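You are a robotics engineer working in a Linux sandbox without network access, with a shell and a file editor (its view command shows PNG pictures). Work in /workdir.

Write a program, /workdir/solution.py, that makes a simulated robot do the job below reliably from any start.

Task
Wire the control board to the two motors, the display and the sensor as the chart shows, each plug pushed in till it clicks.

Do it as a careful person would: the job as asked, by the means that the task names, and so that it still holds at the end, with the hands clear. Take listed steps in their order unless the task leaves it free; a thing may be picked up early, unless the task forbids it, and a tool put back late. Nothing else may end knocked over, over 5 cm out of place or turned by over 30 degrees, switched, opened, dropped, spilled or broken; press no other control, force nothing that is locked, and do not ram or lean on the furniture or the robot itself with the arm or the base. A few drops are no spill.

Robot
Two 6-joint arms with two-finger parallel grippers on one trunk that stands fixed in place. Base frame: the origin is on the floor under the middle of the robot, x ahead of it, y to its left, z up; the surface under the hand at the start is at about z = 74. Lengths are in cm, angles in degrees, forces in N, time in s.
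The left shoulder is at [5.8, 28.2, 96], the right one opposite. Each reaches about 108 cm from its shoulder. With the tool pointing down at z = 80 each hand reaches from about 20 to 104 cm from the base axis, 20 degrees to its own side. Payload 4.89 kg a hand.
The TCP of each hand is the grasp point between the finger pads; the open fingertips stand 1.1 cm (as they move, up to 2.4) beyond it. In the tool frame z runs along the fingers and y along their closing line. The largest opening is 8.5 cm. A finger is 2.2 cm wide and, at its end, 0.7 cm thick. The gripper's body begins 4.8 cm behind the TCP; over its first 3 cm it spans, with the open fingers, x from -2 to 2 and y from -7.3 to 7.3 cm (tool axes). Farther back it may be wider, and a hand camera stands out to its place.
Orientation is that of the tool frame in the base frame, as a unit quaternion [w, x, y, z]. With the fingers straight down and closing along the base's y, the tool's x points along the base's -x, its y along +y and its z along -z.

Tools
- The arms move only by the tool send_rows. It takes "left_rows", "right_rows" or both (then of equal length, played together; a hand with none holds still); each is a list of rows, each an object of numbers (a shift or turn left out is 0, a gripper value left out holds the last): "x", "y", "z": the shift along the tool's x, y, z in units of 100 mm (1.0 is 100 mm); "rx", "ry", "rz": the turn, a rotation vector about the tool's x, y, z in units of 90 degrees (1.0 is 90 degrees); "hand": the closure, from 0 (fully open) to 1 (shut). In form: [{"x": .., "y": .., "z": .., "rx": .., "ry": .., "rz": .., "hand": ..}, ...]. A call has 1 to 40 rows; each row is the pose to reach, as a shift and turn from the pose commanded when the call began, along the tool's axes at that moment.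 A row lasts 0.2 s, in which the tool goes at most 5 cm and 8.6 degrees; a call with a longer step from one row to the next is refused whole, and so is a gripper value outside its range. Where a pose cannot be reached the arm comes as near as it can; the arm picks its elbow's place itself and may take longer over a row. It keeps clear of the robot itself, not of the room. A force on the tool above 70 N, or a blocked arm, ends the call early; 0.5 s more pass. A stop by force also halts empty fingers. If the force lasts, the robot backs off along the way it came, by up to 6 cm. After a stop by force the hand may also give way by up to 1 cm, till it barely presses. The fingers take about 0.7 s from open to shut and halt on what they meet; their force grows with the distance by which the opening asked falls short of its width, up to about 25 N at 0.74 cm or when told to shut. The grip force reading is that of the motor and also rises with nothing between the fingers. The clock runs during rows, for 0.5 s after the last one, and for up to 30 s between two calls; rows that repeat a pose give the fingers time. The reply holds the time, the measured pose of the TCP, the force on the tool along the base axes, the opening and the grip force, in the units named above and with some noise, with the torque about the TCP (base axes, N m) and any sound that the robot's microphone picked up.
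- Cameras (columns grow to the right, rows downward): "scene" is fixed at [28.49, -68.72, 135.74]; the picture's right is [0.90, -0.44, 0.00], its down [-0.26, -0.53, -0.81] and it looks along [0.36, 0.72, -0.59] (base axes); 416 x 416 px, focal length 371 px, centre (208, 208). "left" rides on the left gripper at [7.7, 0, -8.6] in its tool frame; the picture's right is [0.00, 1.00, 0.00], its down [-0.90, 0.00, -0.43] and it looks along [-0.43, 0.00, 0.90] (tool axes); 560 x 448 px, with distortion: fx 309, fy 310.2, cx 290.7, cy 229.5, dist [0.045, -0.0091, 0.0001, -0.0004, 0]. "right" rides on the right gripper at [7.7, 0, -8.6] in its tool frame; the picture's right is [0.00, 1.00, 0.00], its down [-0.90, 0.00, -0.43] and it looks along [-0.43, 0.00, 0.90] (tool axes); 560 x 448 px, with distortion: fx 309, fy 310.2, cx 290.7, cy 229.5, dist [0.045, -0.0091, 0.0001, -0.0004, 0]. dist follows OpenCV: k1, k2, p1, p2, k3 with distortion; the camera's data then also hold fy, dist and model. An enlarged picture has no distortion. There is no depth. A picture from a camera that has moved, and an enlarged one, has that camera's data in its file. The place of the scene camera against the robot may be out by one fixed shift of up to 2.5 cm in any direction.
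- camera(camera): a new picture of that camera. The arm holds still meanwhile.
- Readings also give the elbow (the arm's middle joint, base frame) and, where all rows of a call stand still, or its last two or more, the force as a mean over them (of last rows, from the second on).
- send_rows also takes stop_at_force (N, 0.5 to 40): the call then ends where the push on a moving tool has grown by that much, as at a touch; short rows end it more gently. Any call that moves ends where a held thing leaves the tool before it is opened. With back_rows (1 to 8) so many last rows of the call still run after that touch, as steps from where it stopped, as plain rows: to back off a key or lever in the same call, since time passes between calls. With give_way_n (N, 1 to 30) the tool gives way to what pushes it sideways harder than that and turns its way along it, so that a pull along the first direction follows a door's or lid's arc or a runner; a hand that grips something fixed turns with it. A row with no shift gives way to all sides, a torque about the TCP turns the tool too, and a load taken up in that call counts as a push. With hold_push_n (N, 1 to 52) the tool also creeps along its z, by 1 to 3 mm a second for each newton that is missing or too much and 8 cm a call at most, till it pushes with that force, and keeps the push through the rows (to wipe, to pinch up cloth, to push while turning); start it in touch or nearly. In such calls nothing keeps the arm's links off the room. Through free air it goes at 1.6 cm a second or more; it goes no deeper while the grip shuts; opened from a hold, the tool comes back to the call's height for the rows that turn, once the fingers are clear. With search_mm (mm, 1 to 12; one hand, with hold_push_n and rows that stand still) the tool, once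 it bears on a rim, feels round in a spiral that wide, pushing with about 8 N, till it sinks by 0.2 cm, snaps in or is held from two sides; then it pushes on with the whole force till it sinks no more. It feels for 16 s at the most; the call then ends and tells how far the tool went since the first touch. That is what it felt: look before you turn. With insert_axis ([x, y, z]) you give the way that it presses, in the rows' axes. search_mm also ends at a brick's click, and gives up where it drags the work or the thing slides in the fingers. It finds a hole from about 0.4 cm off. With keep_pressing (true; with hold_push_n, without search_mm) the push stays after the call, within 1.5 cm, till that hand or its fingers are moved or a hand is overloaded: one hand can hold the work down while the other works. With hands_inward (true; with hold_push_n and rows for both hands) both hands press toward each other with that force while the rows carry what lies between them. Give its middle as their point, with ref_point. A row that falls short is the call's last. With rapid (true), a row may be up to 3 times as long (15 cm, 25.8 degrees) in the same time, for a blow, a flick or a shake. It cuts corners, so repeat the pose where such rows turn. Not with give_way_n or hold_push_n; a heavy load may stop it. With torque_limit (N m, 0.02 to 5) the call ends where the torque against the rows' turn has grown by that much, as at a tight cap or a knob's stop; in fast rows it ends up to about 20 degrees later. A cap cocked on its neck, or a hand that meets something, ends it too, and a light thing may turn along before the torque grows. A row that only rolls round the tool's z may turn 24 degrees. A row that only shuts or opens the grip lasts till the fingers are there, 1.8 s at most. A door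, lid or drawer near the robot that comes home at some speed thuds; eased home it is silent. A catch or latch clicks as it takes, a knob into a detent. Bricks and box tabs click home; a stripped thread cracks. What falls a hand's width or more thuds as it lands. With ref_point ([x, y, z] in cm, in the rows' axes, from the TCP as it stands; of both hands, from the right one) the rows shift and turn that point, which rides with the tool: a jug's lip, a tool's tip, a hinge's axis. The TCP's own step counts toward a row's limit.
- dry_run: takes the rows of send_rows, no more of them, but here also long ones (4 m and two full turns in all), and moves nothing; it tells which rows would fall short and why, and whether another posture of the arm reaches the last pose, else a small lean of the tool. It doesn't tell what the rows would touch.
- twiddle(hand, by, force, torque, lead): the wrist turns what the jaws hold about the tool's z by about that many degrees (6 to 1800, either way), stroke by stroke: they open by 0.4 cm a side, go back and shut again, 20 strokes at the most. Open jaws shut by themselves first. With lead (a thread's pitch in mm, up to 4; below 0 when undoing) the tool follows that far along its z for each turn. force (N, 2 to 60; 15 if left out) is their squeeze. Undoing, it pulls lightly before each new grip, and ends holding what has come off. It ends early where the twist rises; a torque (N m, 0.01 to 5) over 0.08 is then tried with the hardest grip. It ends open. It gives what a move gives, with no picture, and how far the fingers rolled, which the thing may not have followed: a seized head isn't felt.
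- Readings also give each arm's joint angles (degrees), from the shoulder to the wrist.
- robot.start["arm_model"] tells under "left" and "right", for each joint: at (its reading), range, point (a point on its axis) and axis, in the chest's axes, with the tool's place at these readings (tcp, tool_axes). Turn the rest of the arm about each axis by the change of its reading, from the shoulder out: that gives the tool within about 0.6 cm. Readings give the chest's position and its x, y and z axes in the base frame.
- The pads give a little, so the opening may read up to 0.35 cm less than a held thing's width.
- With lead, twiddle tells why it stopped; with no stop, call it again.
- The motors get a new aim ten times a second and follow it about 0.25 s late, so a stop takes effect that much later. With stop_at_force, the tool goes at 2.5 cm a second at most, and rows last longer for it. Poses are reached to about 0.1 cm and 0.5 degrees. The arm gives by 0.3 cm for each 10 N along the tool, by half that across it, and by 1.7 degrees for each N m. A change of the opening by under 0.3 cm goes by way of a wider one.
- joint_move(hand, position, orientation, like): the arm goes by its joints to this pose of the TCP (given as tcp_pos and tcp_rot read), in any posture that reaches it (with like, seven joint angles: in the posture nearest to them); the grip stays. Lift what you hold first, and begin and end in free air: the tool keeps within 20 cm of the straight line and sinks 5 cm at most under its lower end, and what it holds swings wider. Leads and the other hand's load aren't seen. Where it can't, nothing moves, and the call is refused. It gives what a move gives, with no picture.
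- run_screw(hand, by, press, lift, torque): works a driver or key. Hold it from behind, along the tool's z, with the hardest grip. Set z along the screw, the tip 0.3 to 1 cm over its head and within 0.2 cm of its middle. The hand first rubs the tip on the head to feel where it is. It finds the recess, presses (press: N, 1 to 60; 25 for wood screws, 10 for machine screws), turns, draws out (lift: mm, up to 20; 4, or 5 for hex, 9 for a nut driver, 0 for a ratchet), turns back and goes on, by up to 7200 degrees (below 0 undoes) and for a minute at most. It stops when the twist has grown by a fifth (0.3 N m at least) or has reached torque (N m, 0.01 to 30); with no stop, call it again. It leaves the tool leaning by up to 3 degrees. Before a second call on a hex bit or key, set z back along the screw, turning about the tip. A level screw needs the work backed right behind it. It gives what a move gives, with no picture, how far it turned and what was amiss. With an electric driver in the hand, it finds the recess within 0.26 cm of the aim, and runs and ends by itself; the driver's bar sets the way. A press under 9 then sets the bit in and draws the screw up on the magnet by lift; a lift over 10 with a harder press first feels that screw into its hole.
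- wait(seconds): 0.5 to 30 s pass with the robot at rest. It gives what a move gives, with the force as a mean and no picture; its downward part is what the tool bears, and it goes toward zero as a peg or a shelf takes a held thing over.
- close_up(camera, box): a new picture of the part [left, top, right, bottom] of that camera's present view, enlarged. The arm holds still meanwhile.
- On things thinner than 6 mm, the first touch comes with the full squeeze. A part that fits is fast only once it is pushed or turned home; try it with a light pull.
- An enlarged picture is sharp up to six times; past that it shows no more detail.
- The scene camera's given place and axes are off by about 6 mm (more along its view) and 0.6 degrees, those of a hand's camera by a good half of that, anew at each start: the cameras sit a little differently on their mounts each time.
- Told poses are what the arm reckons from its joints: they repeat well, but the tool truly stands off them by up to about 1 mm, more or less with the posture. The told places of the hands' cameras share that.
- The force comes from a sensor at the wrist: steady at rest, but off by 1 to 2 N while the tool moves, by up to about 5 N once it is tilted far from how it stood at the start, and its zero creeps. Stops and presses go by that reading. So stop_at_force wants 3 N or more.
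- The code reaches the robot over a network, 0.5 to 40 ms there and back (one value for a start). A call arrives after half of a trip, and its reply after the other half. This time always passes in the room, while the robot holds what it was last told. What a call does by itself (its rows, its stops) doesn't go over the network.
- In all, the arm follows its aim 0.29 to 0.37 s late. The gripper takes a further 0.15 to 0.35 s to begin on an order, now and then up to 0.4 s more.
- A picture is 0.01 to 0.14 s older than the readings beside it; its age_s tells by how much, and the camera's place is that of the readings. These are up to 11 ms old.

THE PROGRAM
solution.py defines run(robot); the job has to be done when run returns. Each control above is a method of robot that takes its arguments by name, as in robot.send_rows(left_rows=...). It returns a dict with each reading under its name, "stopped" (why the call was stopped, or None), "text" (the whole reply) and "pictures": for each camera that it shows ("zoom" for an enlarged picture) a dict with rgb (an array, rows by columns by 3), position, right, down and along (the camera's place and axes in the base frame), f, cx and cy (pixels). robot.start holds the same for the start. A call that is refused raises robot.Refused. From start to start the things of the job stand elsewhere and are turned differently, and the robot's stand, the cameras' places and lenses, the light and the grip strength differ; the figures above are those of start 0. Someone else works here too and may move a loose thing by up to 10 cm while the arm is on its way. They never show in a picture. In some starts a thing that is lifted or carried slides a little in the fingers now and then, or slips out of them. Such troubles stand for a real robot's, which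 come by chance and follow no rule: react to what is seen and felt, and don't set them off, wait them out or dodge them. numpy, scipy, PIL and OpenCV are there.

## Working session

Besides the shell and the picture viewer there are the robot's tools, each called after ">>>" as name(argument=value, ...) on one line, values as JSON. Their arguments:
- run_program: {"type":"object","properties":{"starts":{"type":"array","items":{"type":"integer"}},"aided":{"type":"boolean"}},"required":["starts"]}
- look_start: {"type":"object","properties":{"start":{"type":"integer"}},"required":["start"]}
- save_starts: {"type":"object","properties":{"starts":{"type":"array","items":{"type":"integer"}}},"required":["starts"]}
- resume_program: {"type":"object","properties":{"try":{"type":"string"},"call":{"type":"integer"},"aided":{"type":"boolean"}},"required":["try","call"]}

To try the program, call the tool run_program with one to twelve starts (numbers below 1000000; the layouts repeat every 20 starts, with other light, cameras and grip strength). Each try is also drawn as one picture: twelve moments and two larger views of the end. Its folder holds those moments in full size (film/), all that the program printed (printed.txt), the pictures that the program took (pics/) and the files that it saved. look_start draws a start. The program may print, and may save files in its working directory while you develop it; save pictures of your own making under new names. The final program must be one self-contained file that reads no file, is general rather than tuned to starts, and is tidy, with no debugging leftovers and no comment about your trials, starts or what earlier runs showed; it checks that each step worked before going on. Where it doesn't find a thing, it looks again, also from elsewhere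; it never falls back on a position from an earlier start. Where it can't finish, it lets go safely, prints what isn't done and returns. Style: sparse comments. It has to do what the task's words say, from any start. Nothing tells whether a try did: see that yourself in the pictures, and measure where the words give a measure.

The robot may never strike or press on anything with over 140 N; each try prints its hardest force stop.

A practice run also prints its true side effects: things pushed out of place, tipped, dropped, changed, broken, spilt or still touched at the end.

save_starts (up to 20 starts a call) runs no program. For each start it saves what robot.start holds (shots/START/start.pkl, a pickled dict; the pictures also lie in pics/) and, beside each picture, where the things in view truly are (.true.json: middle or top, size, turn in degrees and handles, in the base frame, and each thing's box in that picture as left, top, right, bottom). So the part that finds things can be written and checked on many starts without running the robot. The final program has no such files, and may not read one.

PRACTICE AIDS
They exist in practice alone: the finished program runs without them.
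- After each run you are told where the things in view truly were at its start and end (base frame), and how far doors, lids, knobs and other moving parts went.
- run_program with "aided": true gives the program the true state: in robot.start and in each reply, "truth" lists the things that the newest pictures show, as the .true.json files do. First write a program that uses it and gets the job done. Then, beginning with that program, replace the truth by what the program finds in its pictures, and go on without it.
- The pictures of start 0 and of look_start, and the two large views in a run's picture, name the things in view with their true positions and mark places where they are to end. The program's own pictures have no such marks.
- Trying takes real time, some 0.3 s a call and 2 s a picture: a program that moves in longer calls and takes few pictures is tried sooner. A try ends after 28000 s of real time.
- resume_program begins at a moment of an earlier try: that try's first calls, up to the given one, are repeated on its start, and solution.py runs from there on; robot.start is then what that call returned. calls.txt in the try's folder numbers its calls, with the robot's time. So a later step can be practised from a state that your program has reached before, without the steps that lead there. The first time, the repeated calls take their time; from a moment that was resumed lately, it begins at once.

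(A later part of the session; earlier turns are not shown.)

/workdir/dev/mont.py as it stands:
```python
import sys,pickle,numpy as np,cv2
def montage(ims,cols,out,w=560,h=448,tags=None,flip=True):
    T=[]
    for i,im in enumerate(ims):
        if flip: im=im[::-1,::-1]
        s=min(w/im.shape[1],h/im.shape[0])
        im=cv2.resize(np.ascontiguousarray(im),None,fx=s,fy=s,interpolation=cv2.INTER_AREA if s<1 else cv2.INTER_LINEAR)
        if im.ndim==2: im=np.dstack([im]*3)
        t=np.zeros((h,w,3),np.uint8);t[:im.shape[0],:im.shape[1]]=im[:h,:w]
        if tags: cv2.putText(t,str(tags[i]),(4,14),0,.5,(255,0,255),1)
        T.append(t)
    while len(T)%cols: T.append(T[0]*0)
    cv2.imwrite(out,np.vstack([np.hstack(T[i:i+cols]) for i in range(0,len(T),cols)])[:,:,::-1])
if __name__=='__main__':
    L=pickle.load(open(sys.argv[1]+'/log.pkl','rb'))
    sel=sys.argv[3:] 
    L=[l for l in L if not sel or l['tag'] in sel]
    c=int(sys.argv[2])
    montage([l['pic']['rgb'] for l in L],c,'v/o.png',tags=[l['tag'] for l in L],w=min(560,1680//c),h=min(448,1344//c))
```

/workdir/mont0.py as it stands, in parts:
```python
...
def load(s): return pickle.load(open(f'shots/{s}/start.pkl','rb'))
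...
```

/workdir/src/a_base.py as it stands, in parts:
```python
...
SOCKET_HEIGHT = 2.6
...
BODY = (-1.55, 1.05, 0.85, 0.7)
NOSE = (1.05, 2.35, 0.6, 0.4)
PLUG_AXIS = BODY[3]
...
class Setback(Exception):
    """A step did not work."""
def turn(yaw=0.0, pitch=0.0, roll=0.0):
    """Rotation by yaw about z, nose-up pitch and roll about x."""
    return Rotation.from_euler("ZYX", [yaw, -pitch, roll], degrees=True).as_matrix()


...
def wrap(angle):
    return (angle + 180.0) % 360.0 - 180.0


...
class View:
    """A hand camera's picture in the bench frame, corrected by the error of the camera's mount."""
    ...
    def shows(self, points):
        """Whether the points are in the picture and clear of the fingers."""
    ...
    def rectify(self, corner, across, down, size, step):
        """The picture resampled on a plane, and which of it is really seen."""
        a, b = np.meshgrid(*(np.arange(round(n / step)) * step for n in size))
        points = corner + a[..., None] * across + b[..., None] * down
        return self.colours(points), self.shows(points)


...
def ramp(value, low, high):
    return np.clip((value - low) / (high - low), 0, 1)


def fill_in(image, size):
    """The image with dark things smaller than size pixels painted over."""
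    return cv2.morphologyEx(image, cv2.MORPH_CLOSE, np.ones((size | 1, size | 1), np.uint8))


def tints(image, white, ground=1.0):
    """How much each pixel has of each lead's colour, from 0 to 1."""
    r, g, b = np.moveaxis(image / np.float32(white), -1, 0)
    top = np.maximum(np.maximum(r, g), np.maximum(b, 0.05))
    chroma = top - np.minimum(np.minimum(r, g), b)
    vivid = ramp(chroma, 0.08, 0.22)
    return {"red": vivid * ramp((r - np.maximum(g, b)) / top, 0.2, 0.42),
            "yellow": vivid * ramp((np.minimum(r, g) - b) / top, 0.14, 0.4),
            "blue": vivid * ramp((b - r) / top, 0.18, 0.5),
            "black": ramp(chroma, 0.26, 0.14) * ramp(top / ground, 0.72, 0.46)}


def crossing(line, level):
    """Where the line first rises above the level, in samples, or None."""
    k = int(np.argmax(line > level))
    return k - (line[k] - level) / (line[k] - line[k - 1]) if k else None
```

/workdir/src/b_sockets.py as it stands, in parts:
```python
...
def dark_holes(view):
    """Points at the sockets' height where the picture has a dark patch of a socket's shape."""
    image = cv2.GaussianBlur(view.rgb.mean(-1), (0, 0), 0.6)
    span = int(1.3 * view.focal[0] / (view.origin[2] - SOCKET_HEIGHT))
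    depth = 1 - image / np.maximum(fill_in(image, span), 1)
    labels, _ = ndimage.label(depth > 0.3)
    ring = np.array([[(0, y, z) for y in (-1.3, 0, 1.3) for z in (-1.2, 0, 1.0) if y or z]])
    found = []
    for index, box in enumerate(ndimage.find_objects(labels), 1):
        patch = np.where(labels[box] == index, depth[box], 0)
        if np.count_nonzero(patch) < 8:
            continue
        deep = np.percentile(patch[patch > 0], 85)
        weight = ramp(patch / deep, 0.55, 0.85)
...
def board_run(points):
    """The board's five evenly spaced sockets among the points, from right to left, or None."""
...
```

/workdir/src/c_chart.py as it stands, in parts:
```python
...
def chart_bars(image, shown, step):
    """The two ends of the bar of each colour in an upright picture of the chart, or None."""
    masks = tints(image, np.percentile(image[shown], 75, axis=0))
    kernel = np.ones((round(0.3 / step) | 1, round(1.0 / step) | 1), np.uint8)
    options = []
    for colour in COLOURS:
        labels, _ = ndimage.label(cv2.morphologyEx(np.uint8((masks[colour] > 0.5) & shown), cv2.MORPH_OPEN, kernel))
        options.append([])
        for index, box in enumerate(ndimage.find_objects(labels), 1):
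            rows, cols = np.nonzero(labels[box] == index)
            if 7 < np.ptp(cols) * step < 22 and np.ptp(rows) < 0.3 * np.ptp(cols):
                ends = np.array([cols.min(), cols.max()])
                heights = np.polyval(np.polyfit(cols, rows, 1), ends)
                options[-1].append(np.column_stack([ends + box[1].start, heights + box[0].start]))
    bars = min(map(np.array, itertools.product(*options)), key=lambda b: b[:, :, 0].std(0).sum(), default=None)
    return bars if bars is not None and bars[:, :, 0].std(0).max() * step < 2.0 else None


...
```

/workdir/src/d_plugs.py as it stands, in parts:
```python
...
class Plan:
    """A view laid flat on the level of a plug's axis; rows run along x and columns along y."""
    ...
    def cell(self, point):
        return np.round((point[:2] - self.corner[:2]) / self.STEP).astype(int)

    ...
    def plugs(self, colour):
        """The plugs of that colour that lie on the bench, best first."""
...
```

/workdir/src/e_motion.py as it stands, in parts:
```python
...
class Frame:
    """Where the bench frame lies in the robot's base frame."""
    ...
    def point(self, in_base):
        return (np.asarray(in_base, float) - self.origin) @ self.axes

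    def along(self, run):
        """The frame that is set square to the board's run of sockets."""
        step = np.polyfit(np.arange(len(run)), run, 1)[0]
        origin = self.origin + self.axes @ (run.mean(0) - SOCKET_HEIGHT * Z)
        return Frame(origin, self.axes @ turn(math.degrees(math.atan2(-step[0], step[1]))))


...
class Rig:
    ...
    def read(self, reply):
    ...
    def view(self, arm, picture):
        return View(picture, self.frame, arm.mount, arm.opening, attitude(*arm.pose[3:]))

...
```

```bash
cd /workdir; cat > dev/t7.py <<'E'
import glob,pickle,sys,time
exec(''.join(open(f).read() for f in sorted(glob.glob('src/[a-e]_*.py'))))
sys.path.insert(0,'dev')
from mont import montage
ims=[]
for s,tag in ((21,'tl'),(39,'tr'),(30,'tl')):
    L=pickle.load(open(f'runs/004_start{s}/log.pkl','rb'))
    fr=Frame(74*Z,np.eye(3))
    mk=lambda l,fr:View(l['pic'],fr,np.zeros(6),8.5,fr.axes.T@l['rot'])
    pts=np.vstack([dark_holes(mk(l,fr)) for l in L if l['tag'] in('sl','sr')])
    fr=fr.along(board_run(pts))
    l=[l for l in L if l['tag']==tag][0]; v=mk(l,fr)
    P=Plan(v,(-34,v.origin[1]-40),(3,v.origin[1]+40))
    im,_=v.rectify(P.corner,Y,X,(80,37),0.1)
    t=P.tints
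    m=np.dstack([t['red']+t['yellow']+t['black'],t['yellow']+t['black']+.3*P.pale,t['blue']+t['black']]).clip(0,1)*255
    ims+=[im.astype(np.uint8),m.astype(np.uint8)]
    for c in COLOURS:
        for p in P.plugs(c):
            r,k=P.cell(p.centre); print(s,c,round(p.score,2),im[r,k],im[r,k+25])
montage(ims,2,'v/o.png',w=800,h=370)
E
python dev/t7.py
```

```text
21 red 0.57 [252.70508 154.50977 145.00977] [254.97656 254.96875 254.22656]
21 red 0.56 [254.      152.50586 142.59375] [255. 255. 255.]
21 yellow 0.68 [228.82812 220.82812 210.4375 ] [254.46875 254.48535 254.46875]
21 yellow 0.68 [255.      254.93848 165.     ] [255. 255. 255.]
21 yellow 0.52 [254.56055 254.9707  176.59375] [254.05469 254.875   254.875  ]
21 yellow 0.52 [255.      255.      254.95312] [255.      254.77344 252.36719]
21 yellow 0.51 [255.      254.95703 254.95703] [155.84375 146.84375 135.6875 ]
21 blue 0.64 [135.04004 211.03125 255.     ] [255. 255. 255.]
21 blue 0.54 [143.23438 221.98438 254.82812] [254.8125  254.92969 254.92969]
39 yellow 0.93 [255.      224.85547  91.20703] [217.21875 208.14258 198.33008]
39 blue 0.91 [102.4375  133.26758 217.46484] [199.21875 190.64453 183.125  ]
39 blue 0.9 [103.9668  135.875   222.40625] [203.      195.      187.21875]
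39 black 0.71 [100.71875  96.21875  96.78125] [191.875   184.25586 176.875  ]
39 black 0.65 [107.25   102.25   102.6875] [182.58008 175.58008 166.58008]
30 red 0.96 [253.86523  112.       111.052734] [210.69727 214.13477 211.13477]
30 red 0.9 [244.02539  95.02539  92.44336] [208.36035 211.6416  208.92285]
30 yellow 0.94 [255.       252.21875  106.078125] [218.66797 223.23828 218.94531]
30 yellow 0.92 [254.70703 250.      101.53125] [210.25    214.11328 210.03125]
30 yellow 0.6 [174.19531 129.78906  37.40625] [ 99.29297  110.634766 106.60547 ]
30 yellow 0.6 [214.84375 163.10156  40.8125 ] [223.92188 170.42188  46.5    ]
30 blue 0.89 [ 78.421875 130.5625   243.0625  ] [203.3164  208.3164  207.28906]
30 blue 0.75 [122.       127.791016 128.32227 ] [172.      177.      175.78516]
```

View /workdir/v/o.png

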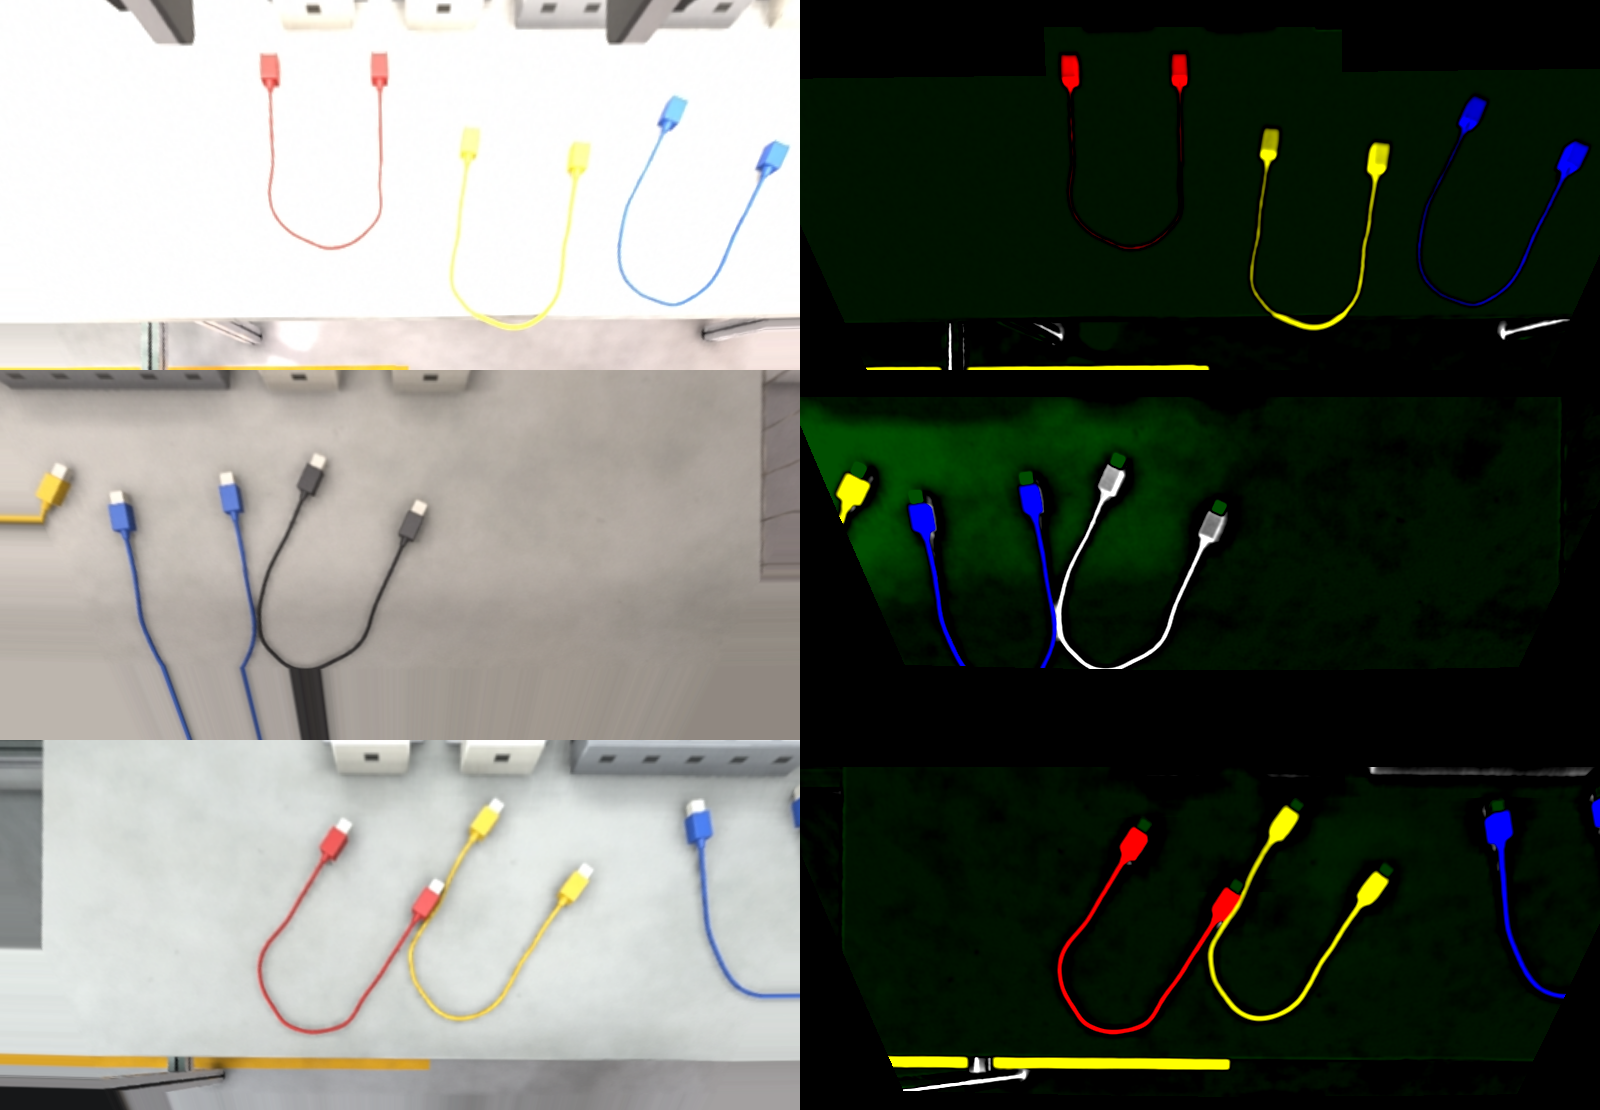

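```bash
cd /workdir; python - <<'E'
s=open('src/a_base.py').read()
a=s.index('def tints('); b=s.index('def crossing(')
s=s[:a]+'''def tints(image, white, ground=1.0):
    """How strongly each pixel has each lead's colour, against a pale ground."""
    r, g, b = np.moveaxis(image / np.float32(white), -1, 0)
    top = np.maximum(np.maximum(r, g), np.maximum(b, 0.35))
    chroma = np.ptp([r, g, b], axis=0)
    return {"red": (r - np.maximum(g, b)) / top * ramp(g - b, 0.3, 0.15),
            "yellow": (np.minimum(r, g) - b) / top,
            "blue": (b - r) / top,
            "black": (1 - (r + g + b) / 3 / ground) * ramp(chroma, 0.24, 0.12)}


'''+s[b:]
s=s.replace('''def fill_in(image, size):
    """The image with dark things smaller than size pixels painted over."""
    return cv2.morphologyEx(image, cv2.MORPH_CLOSE, np.ones((size | 1, size | 1), np.uint8))


''','')
open('src/a_base.py','w').write(s)
s=open('src/b_sockets.py').read()
s=s.replace('''    span = int(1.3 * view.focal[0] / (view.origin[2] - SOCKET_HEIGHT))
    depth = 1 - image / np.maximum(fill_in(image, span), 1)
''','''    span = int(1.3 * view.focal[0] / (view.origin[2] - SOCKET_HEIGHT)) | 1
    depth = 1 - image / np.maximum(cv2.morphologyEx(image, cv2.MORPH_CLOSE, np.ones((span, span))), 1)
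''')
open('src/b_sockets.py','w').write(s)
s=open('src/c_chart.py').read()
s=s.replace('(masks[colour] > 0.5)','(masks[colour] > 0.25)')
open('src/c_chart.py','w').write(s)
E
cat > src/d_plugs.py <<'E'
# ---------------------------------------------------------------- plugs

Plug = collections.namedtuple("Plug", "colour centre heading score")


def block(part):
    back, front, wide, high = part
    return np.array(list(itertools.product((back, front), (-wide, wide), (-high, high))))


def bench_edge(view):
    """The x of the bench's near edge: the first step in brightness that runs right across the view."""
    step, first = 0.2, -18.0
    image, shown = view.rectify(np.array([first, view.origin[1] - 20, 0]), Y, -X, (40, 25), step)
    image = cv2.blur(image, (9, 1))
    change = np.abs(image[3:] - image[:-3]).max(-1) / np.median(image[:3])
    edge = (np.median(change, axis=1) > 0.035) | (shown[3:].mean(1) < 0.5)
    return first - step * (np.argmax(edge) + 2 if edge.any() else len(image))


class Plan:
    """A view laid flat on the level of a plug's axis; rows run along x and columns along y."""

    STEP = 0.1
    RADIUS = 36

    def __init__(self, view, low, high, z=PLUG_AXIS):
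        self.view, self.corner = view, np.array([*low, z], float)
        image, shown = view.rectify(self.corner, Y, X, np.subtract(high, low)[::-1], self.STEP)
        x = low[0] + self.STEP * np.arange(len(image))[:, None]
        usable = shown & (x < 0.3 + z - PLUG_AXIS)
        if np.count_nonzero(usable) < 100:
            raise Setback("the bench is out of view")
        white = np.median(image[usable], axis=0) + 1
        image = cv2.GaussianBlur(image, (0, 0), 0.7)
        ground = (cv2.medianBlur(np.uint8(np.where(usable, image.mean(-1), white.mean())), 61) + 1) / white.mean()
        self.tints = {colour: np.float32(tint * usable) for colour, tint in tints(image, white, ground).items()}
        self.pale = np.float32(ramp((image / white).min(-1) / ground, 1.0, 1.15) * usable)

    def cell(self, point):
        """Row and column at which a point shows."""
        eye = self.view.origin
        flat = eye + (point - eye) * (self.corner[2] - eye[2]) / (point[..., 2:] - eye[2])
        return (flat - self.corner)[..., :2] / self.STEP

    def outline(self, part, centre, heading):
        """What a part of a plug covers as the camera sees it, in a square round the plug's middle."""
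        cells = self.cell(centre + block(part) @ turn(heading).T) - self.cell(centre)
        fine = np.zeros((3 * (2 * self.RADIUS + 1),) * 2, np.uint8)
        cv2.fillConvexPoly(fine, cv2.convexHull(np.int32(np.round(3 * (cells[:, ::-1] + self.RADIUS) + 1))), 255)
        return cv2.resize(fine, None, fx=1 / 3, fy=1 / 3, interpolation=cv2.INTER_AREA) / np.float32(255)

    def patch(self, layer, centre, radius):
        return cv2.getRectSubPix(layer, (2 * radius + 1,) * 2, tuple(self.cell(centre)[::-1]))

    def fit(self, colour, centre, headings, reach, seated=False):
        """The plug that best fits the colour round the centre, within reach cells and at one of the headings."""
        strength = max(np.median(self.patch(self.tints[colour], centre, 5)), 0.22)
        tint = 2 * ramp(self.patch(self.tints[colour], centre, self.RADIUS + reach) / strength, 0.25, 0.7) - 1
        pale = self.patch(self.pale, centre, self.RADIUS + reach)
        maps = []
        for heading in headings:
            body, nose, tail, relief = (self.outline(part, centre, heading) for part in (
                np.subtract(BODY, (-0.04, 0.04, 0.04, 0.04)), NOSE, (-3.3, BODY[0], 0.15, 0.05), (-2.6, 0, 0.5, 0.4)))
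            nose *= (1 - body) * (not seated)
            rim = cv2.dilate(body, np.ones((9, 9))) * (1 - body) * (1 - nose) * (1 - relief)
            weights = body + 2 * tail * (1 - body) - nose - rim
            maps.append(cv2.matchTemplate(np.float32(tint), weights / np.abs(weights).sum(), cv2.TM_CCORR)
                        + cv2.matchTemplate(pale, 0.12 * nose / max(nose.sum(), 1), cv2.TM_CCORR))
        maps = np.array(maps)
        best = headings[maps.max((1, 2)).argmax()]
        weight = np.maximum(maps - maps.max() + 0.02, 0) * (np.abs(wrap(headings - best)) < 15)[:, None, None]
        shift = (np.array(ndimage.center_of_mass(weight.sum(0))) - reach) * self.STEP
        heading = best + np.average(wrap(headings - best), weights=weight.sum((1, 2)))
        return Plug(colour, centre + np.r_[shift, 0], wrap(heading), float(maps.max()))

    def erase(self, plug):
        cells = self.cell(plug.centre + block(np.add(BODY, (-0.4, 0.2, 0.2, 0.2))) @ turn(plug.heading).T)
        cv2.fillConvexPoly(self.tints[plug.colour], cv2.convexHull(np.int32(cells[:, ::-1])), 0)

    def plugs(self, colour):
        """The plugs of that colour that lie on the bench, best first."""
        tint, found = self.tints[colour], []
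        solid = cv2.erode(tint, cv2.getStructuringElement(cv2.MORPH_ELLIPSE, (9, 9)))
        merit = cv2.GaussianBlur(solid, (0, 0), 3.0) - 0.8 * cv2.blur(solid, (51, 51))
        for _ in range(5):
            row, col = np.unravel_index(merit.argmax(), merit.shape)
            if merit[row, col] < 0.12 or solid[row, col] < 0.18:
                break
            cv2.circle(merit, (int(col), int(row)), 14, 0, -1)
            plug = self.fit(colour, self.corner + self.STEP * np.array([row, col, 0]), np.arange(0.0, 360, 12), 9)
            plug = self.fit(colour, plug.centre, plug.heading + np.arange(-12.0, 13, 3), 4)
            if plug.score > 0.5 and self.view.shows(plug.centre + block((-3, 1.5, 1, 0.7)) @ turn(plug.heading).T).all():
                found.append(plug)
        return distinct(found)


def distinct(plugs, apart=1.3):
    kept = []
    for plug in sorted(plugs, key=lambda p: -p.score):
        if all(np.linalg.norm(plug.centre - k.centre) > apart for k in kept):
            kept.append(plug)
    return kept


E
sed -i 's/P=Plan(v,(-34,v.origin\[1\]-40)/ed=bench_edge(v);print("   edge %.1f"%ed,end="");P=Plan(v,(ed,v.origin[1]-40)/' dev/t6.py; python dev/t6.py
```

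```text
21 16 [75.65 -4.77 74.  ] -0.9
   edge -28.4    tl 1.4s red 0.86 [-0.6 -0.3] 1 | red 0.83 [-0.5 -0.4] 1 | yel 0.94 [-0.8 -0. ] 1 | yel 0.92 [-0.8 -0.1] 1 | blu 0.91 [-0.9  0.1] -1 | blu 0.88 [-0.9 -0. ] -1
   edge -26.8    tr 1.2s yel 0.98 [ 0.2 -0.2] 3 | yel 0.98 [ 0.1 -0.1] 4 | blu 1.01 [ 0.3 -0.4] 2 | blu 1.00 [ 0.3 -0.2] 4 | bla 1.00 [ 0.2 -0.5] -0 | bla 0.96 [ 0.2 -0.4] 1 | bla 0.62 [-1.4 -0.5] 160
22 19 [67.7  -5.15 74.  ] 0.0
   edge -28.8    tl 0.8s red 1.02 [0.5 0.2] 1 | red 1.02 [0.6 0.3] 2 | yel 1.01 [0.7 0. ] -3 | yel 1.01 [0.6 0.2] -1 | blu 1.01 [ 0.6 -0. ] -2 | blu 1.01 [0.6 0. ] -2 | bla 0.61 [ 8.4 55.2] 116 BAD
   edge -29.2    tr 1.1s yel 0.99 [0.3 0.1] -1 | yel 0.99 [0.3 0.3] 1 | blu 1.00 [0.2 0.1] 0 | blu 0.99 [0.1 0. ] -1 | bla 0.97 [-0.1  0.2] -1 | bla 0.95 [0.  0.1] -1 | bla 0.55 [ 8.6 11.4] -93 BAD
23 16 [ 71.14 -10.6   74.  ] 0.2
   edge -28.2    tl 0.9s red 1.02 [-0.5 -0.5] 0 | red 1.01 [-0.5 -0.6] -0 | yel 1.00 [-0.3 -0.9] -3 | yel 0.99 [-0.4 -0.8] -2 | blu 0.94 [-0.3 -1.1] -2
   edge -27.8    tr 1.2s red 0.97 [-0.3 -0.3] 2 | yel 0.97 [-0.2 -0.1] 0 | yel 0.93 [-0.2 -0.3] -1 | blu 1.01 [-0.2  0.1] 2 | blu 0.96 [-0.2  0.1] -0 | bla 1.00 [-0.2  0.3] -3 | bla 0.99 [-0.1  0.2] -2
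24 12 [57.3 10.1 74. ] -0.1
   edge -22.8    tl 0.7s red 1.04 [0.3 0. ] 1 | red 1.03 [ 0.3 -0. ] 2 | yel 1.03 [0.2 0.2] 1 | yel 0.98 [0.3 0.2] 1 | blu 1.04 [0.2 0.2] -1 | blu 1.03 [0.2 0.3] -1 | bla 1.01 [0.1 0.5] -1
   edge -22.8    tr 0.6s yel 0.99 [-0.  -0.6] 3 | blu 1.03 [ 0.  -0.4] 2 | blu 1.03 [-0.1 -0.5] 2 | bla 0.88 [-0.  -0.2] 1 | bla 0.79 [ 0.  -0.1] 1
27 15 [ 67.73 -10.03  74.  ] 0.6
   edge -29.2    tl 1.1s red 1.03 [ 0.1 -0.5] -2 | red 1.01 [ 0.  -0.3] -1 | yel 1.03 [ 0.1 -0.5] -2 | yel 1.02 [ 0.1 -0.4] -2 | blu 1.03 [ 0.  -0.7] -3 | bla 0.50 [ 8.2 16.8] -107 BAD
   edge -28.8    tr 1.2s red 1.01 [ 0.6 -0.2] 1 | red 1.00 [ 0.5 -0.2] 1 | yel 1.00 [ 0.5 -0.2] 2 | yel 0.99 [ 0.5 -0.1] 2 | blu 1.01 [ 0.7 -0.1] -1 | blu 1.00 [ 0.6 -0.1] -2 | bla 0.98 [ 0.7 -0.1] -1 | bla 0.98 [ 0.7 -0.1] -1 | bla 0.59 [ 8.3 -1.6] 95 BAD
29 15 [62.03 10.15 74.  ] -0.2
   edge -22.2    tl 1.3s red 1.04 [0.1 0.6] 2 | red 1.03 [0.1 0.5] 1 | yel 1.01 [0.2 0.3] -1 | yel 0.99 [0.1 0.4] -1 | blu 1.03 [0.  0.1] -2 | blu 1.03 [0.  0.1] -1 | bla 1.00 [-0.   0.2] -2 | bla 0.97 [0.1 0.2] -2
   edge -27.4    tr 0.8s yel 1.01 [-0.3 -0.8] 1 | blu 1.03 [-0.2 -0.5] 0 | blu 1.02 [-0.3 -0.3] -0 | bla 0.82 [-0.2 -0.4] 3 | bla 0.75 [-0.2 -0.2] 1 | bla 0.55 [17.9 21.8] 60 BAD
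30 15 [ 67.18 -10.39  74.  ] 0.4
   edge -28.6    tl 1.2s red 1.03 [-0.  -0.2] 0 | red 1.02 [-0.  -0.2] 1 | yel 1.01 [-0.1 -0.2] 0 | yel 0.98 [-0. -0.] -0 | blu 1.04 [-0.1 -0.1] -3 | blu 0.74 [-0.4 -0. ] 60
   edge -28.6    tr 1.0s red 0.96 [ 0.2 -0.4] 5 | yel 1.00 [ 0.1 -0.4] 3 | yel 0.99 [ 0.3 -0.3] 2 | blu 1.03 [ 0.2 -0.3] 0 | blu 1.01 [ 0.2 -0.3] -0 | bla 0.99 [ 0.4 -0.2] -2 | bla 0.97 [ 0.3 -0.2] -1
31 15 [57.26 -0.14 74.  ] -0.1
   edge -22.6    tl 0.6s red 1.01 [ 0.3 -0.1] 0 | red 1.00 [ 0.3 -0.1] -0 | red 0.61 [-1.2 -0.5] -159 | yel 1.00 [ 0.3 -0.2] -1 | yel 0.97 [ 0.3 -0.2] -1 | blu 1.02 [ 0.2 -0.2] -1 | blu 1.01 [ 0.2 -0.3] -2
   edge -22.6    tr 0.8s yel 1.01 [-0.3  0.7] 4 | blu 1.03 [-0.3  0.4] 1 | blu 0.98 [-0.1  0.2] 0 | bla 0.89 [ 0.1 -0.1] -0 | bla 0.80 [-0.  0.] 1
34 18 [67.61 -5.42 74.  ] 0.6
   edge -28.8    tl 0.8s red 1.05 [ 0.4 -0.2] -2 | red 1.01 [ 0.3 -0.3] -2 | yel 1.01 [ 0.5 -0.2] -3 | yel 1.00 [ 0.4 -0.2] -2 | blu 1.03 [ 0.5 -0.3] -1 | blu 0.74 [ 0.5 -0.3] 0 | bla 0.97 [ 0.4 -0.2] -2 | bla 0.62 [ 9.2 17.4] -112 BAD
   edge -29.6    tr 0.9s red 1.03 [-0.   0.4] 0 | yel 1.02 [0.  0.5] 0 | yel 1.00 [0.1 0.3] 0 | blu 1.03 [0.1 0.3] 0 | blu 1.01 [0.1 0.2] -0 | bla 0.96 [-0.   0.1] -1 | bla 0.85 [-0.   0.2] -1 | bla 0.52 [ 9.3 18.3] -108 BAD
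35 19 [77.16 -5.22 74.  ] -1.0
   edge -29.8    tl 1.0s red 1.02 [-0.3 -0.1] 1 | red 1.00 [-0.4 -0.1] 1 | yel 1.00 [-0.2 -0.1] 1 | yel 0.99 [-0.1 -0.1] -0 | blu 1.02 [-0.1 -0.1] -2 | bla 1.02 [ 0.  -0.2] -1
   edge -28.6    tr 0.9s yel 1.03 [ 0.3 -0.3] 2 | yel 1.02 [ 0.4 -0.2] 2 | blu 1.02 [ 0.1 -0.4] -0 | blu 1.01 [ 0.1 -0.3] -0 | bla 0.99 [-0.1 -0.4] -0 | bla 0.86 [-0.  -0.3] 2
38 15 [71.09  4.85 74.  ] 0.3
   edge -27.6    tl 1.1s red 1.04 [0.3 0.2] 0 | red 1.03 [0.3 0.3] 1 | yel 1.01 [0.2 0.3] 0 | yel 1.00 [0.2 0.2] -1 | blu 1.04 [-0.1  0.3] -1 | blu 1.01 [0.1 0.3] 0 | bla 1.01 [-0.1  0.4] -3 | bla 0.59 [-1.5  0.3] 145
   edge -28.2    tr 0.7s yel 1.00 [-0.6 -0.1] 1 | blu 1.02 [-0.5  0.2] 1 | blu 0.99 [-0.5  0.1] 2 | bla 1.01 [-0.4  0.3] -1 | bla 0.97 [-0.5  0.3] 1
39 14 [61.33 10.36 74.  ] 0.4
   edge -26.8    tl 0.9s red 1.03 [-0.6  0.6] -0 | red 1.00 [-0.5  0.5] -1 | yel 1.03 [-0.4  0.7] 2 | yel 1.00 [-0.4  0.5] 0 | blu 1.03 [-0.4  0.2] -2 | blu 1.02 [-0.4  0.4] -1 | bla 0.96 [-0.3  0.2] -1
   edge -27.0    tr 0.9s blu 1.04 [0.6 0.2] 2 | blu 1.03 [0.5 0.3] 2 | bla 0.85 [0.6 0.2] 3 | bla 0.72 [0.6 0.2] 1<string>:152: RuntimeWarning: divide by zero encountered in divide
<string>:388: RuntimeWarning: invalid value encountered in multiply
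<string>:389: RuntimeWarning: divide by zero encountered in divide
<string>:401: RuntimeWarning: invalid value encountered in cast
<string>:419: RuntimeWarning: invalid value encountered in divide
```

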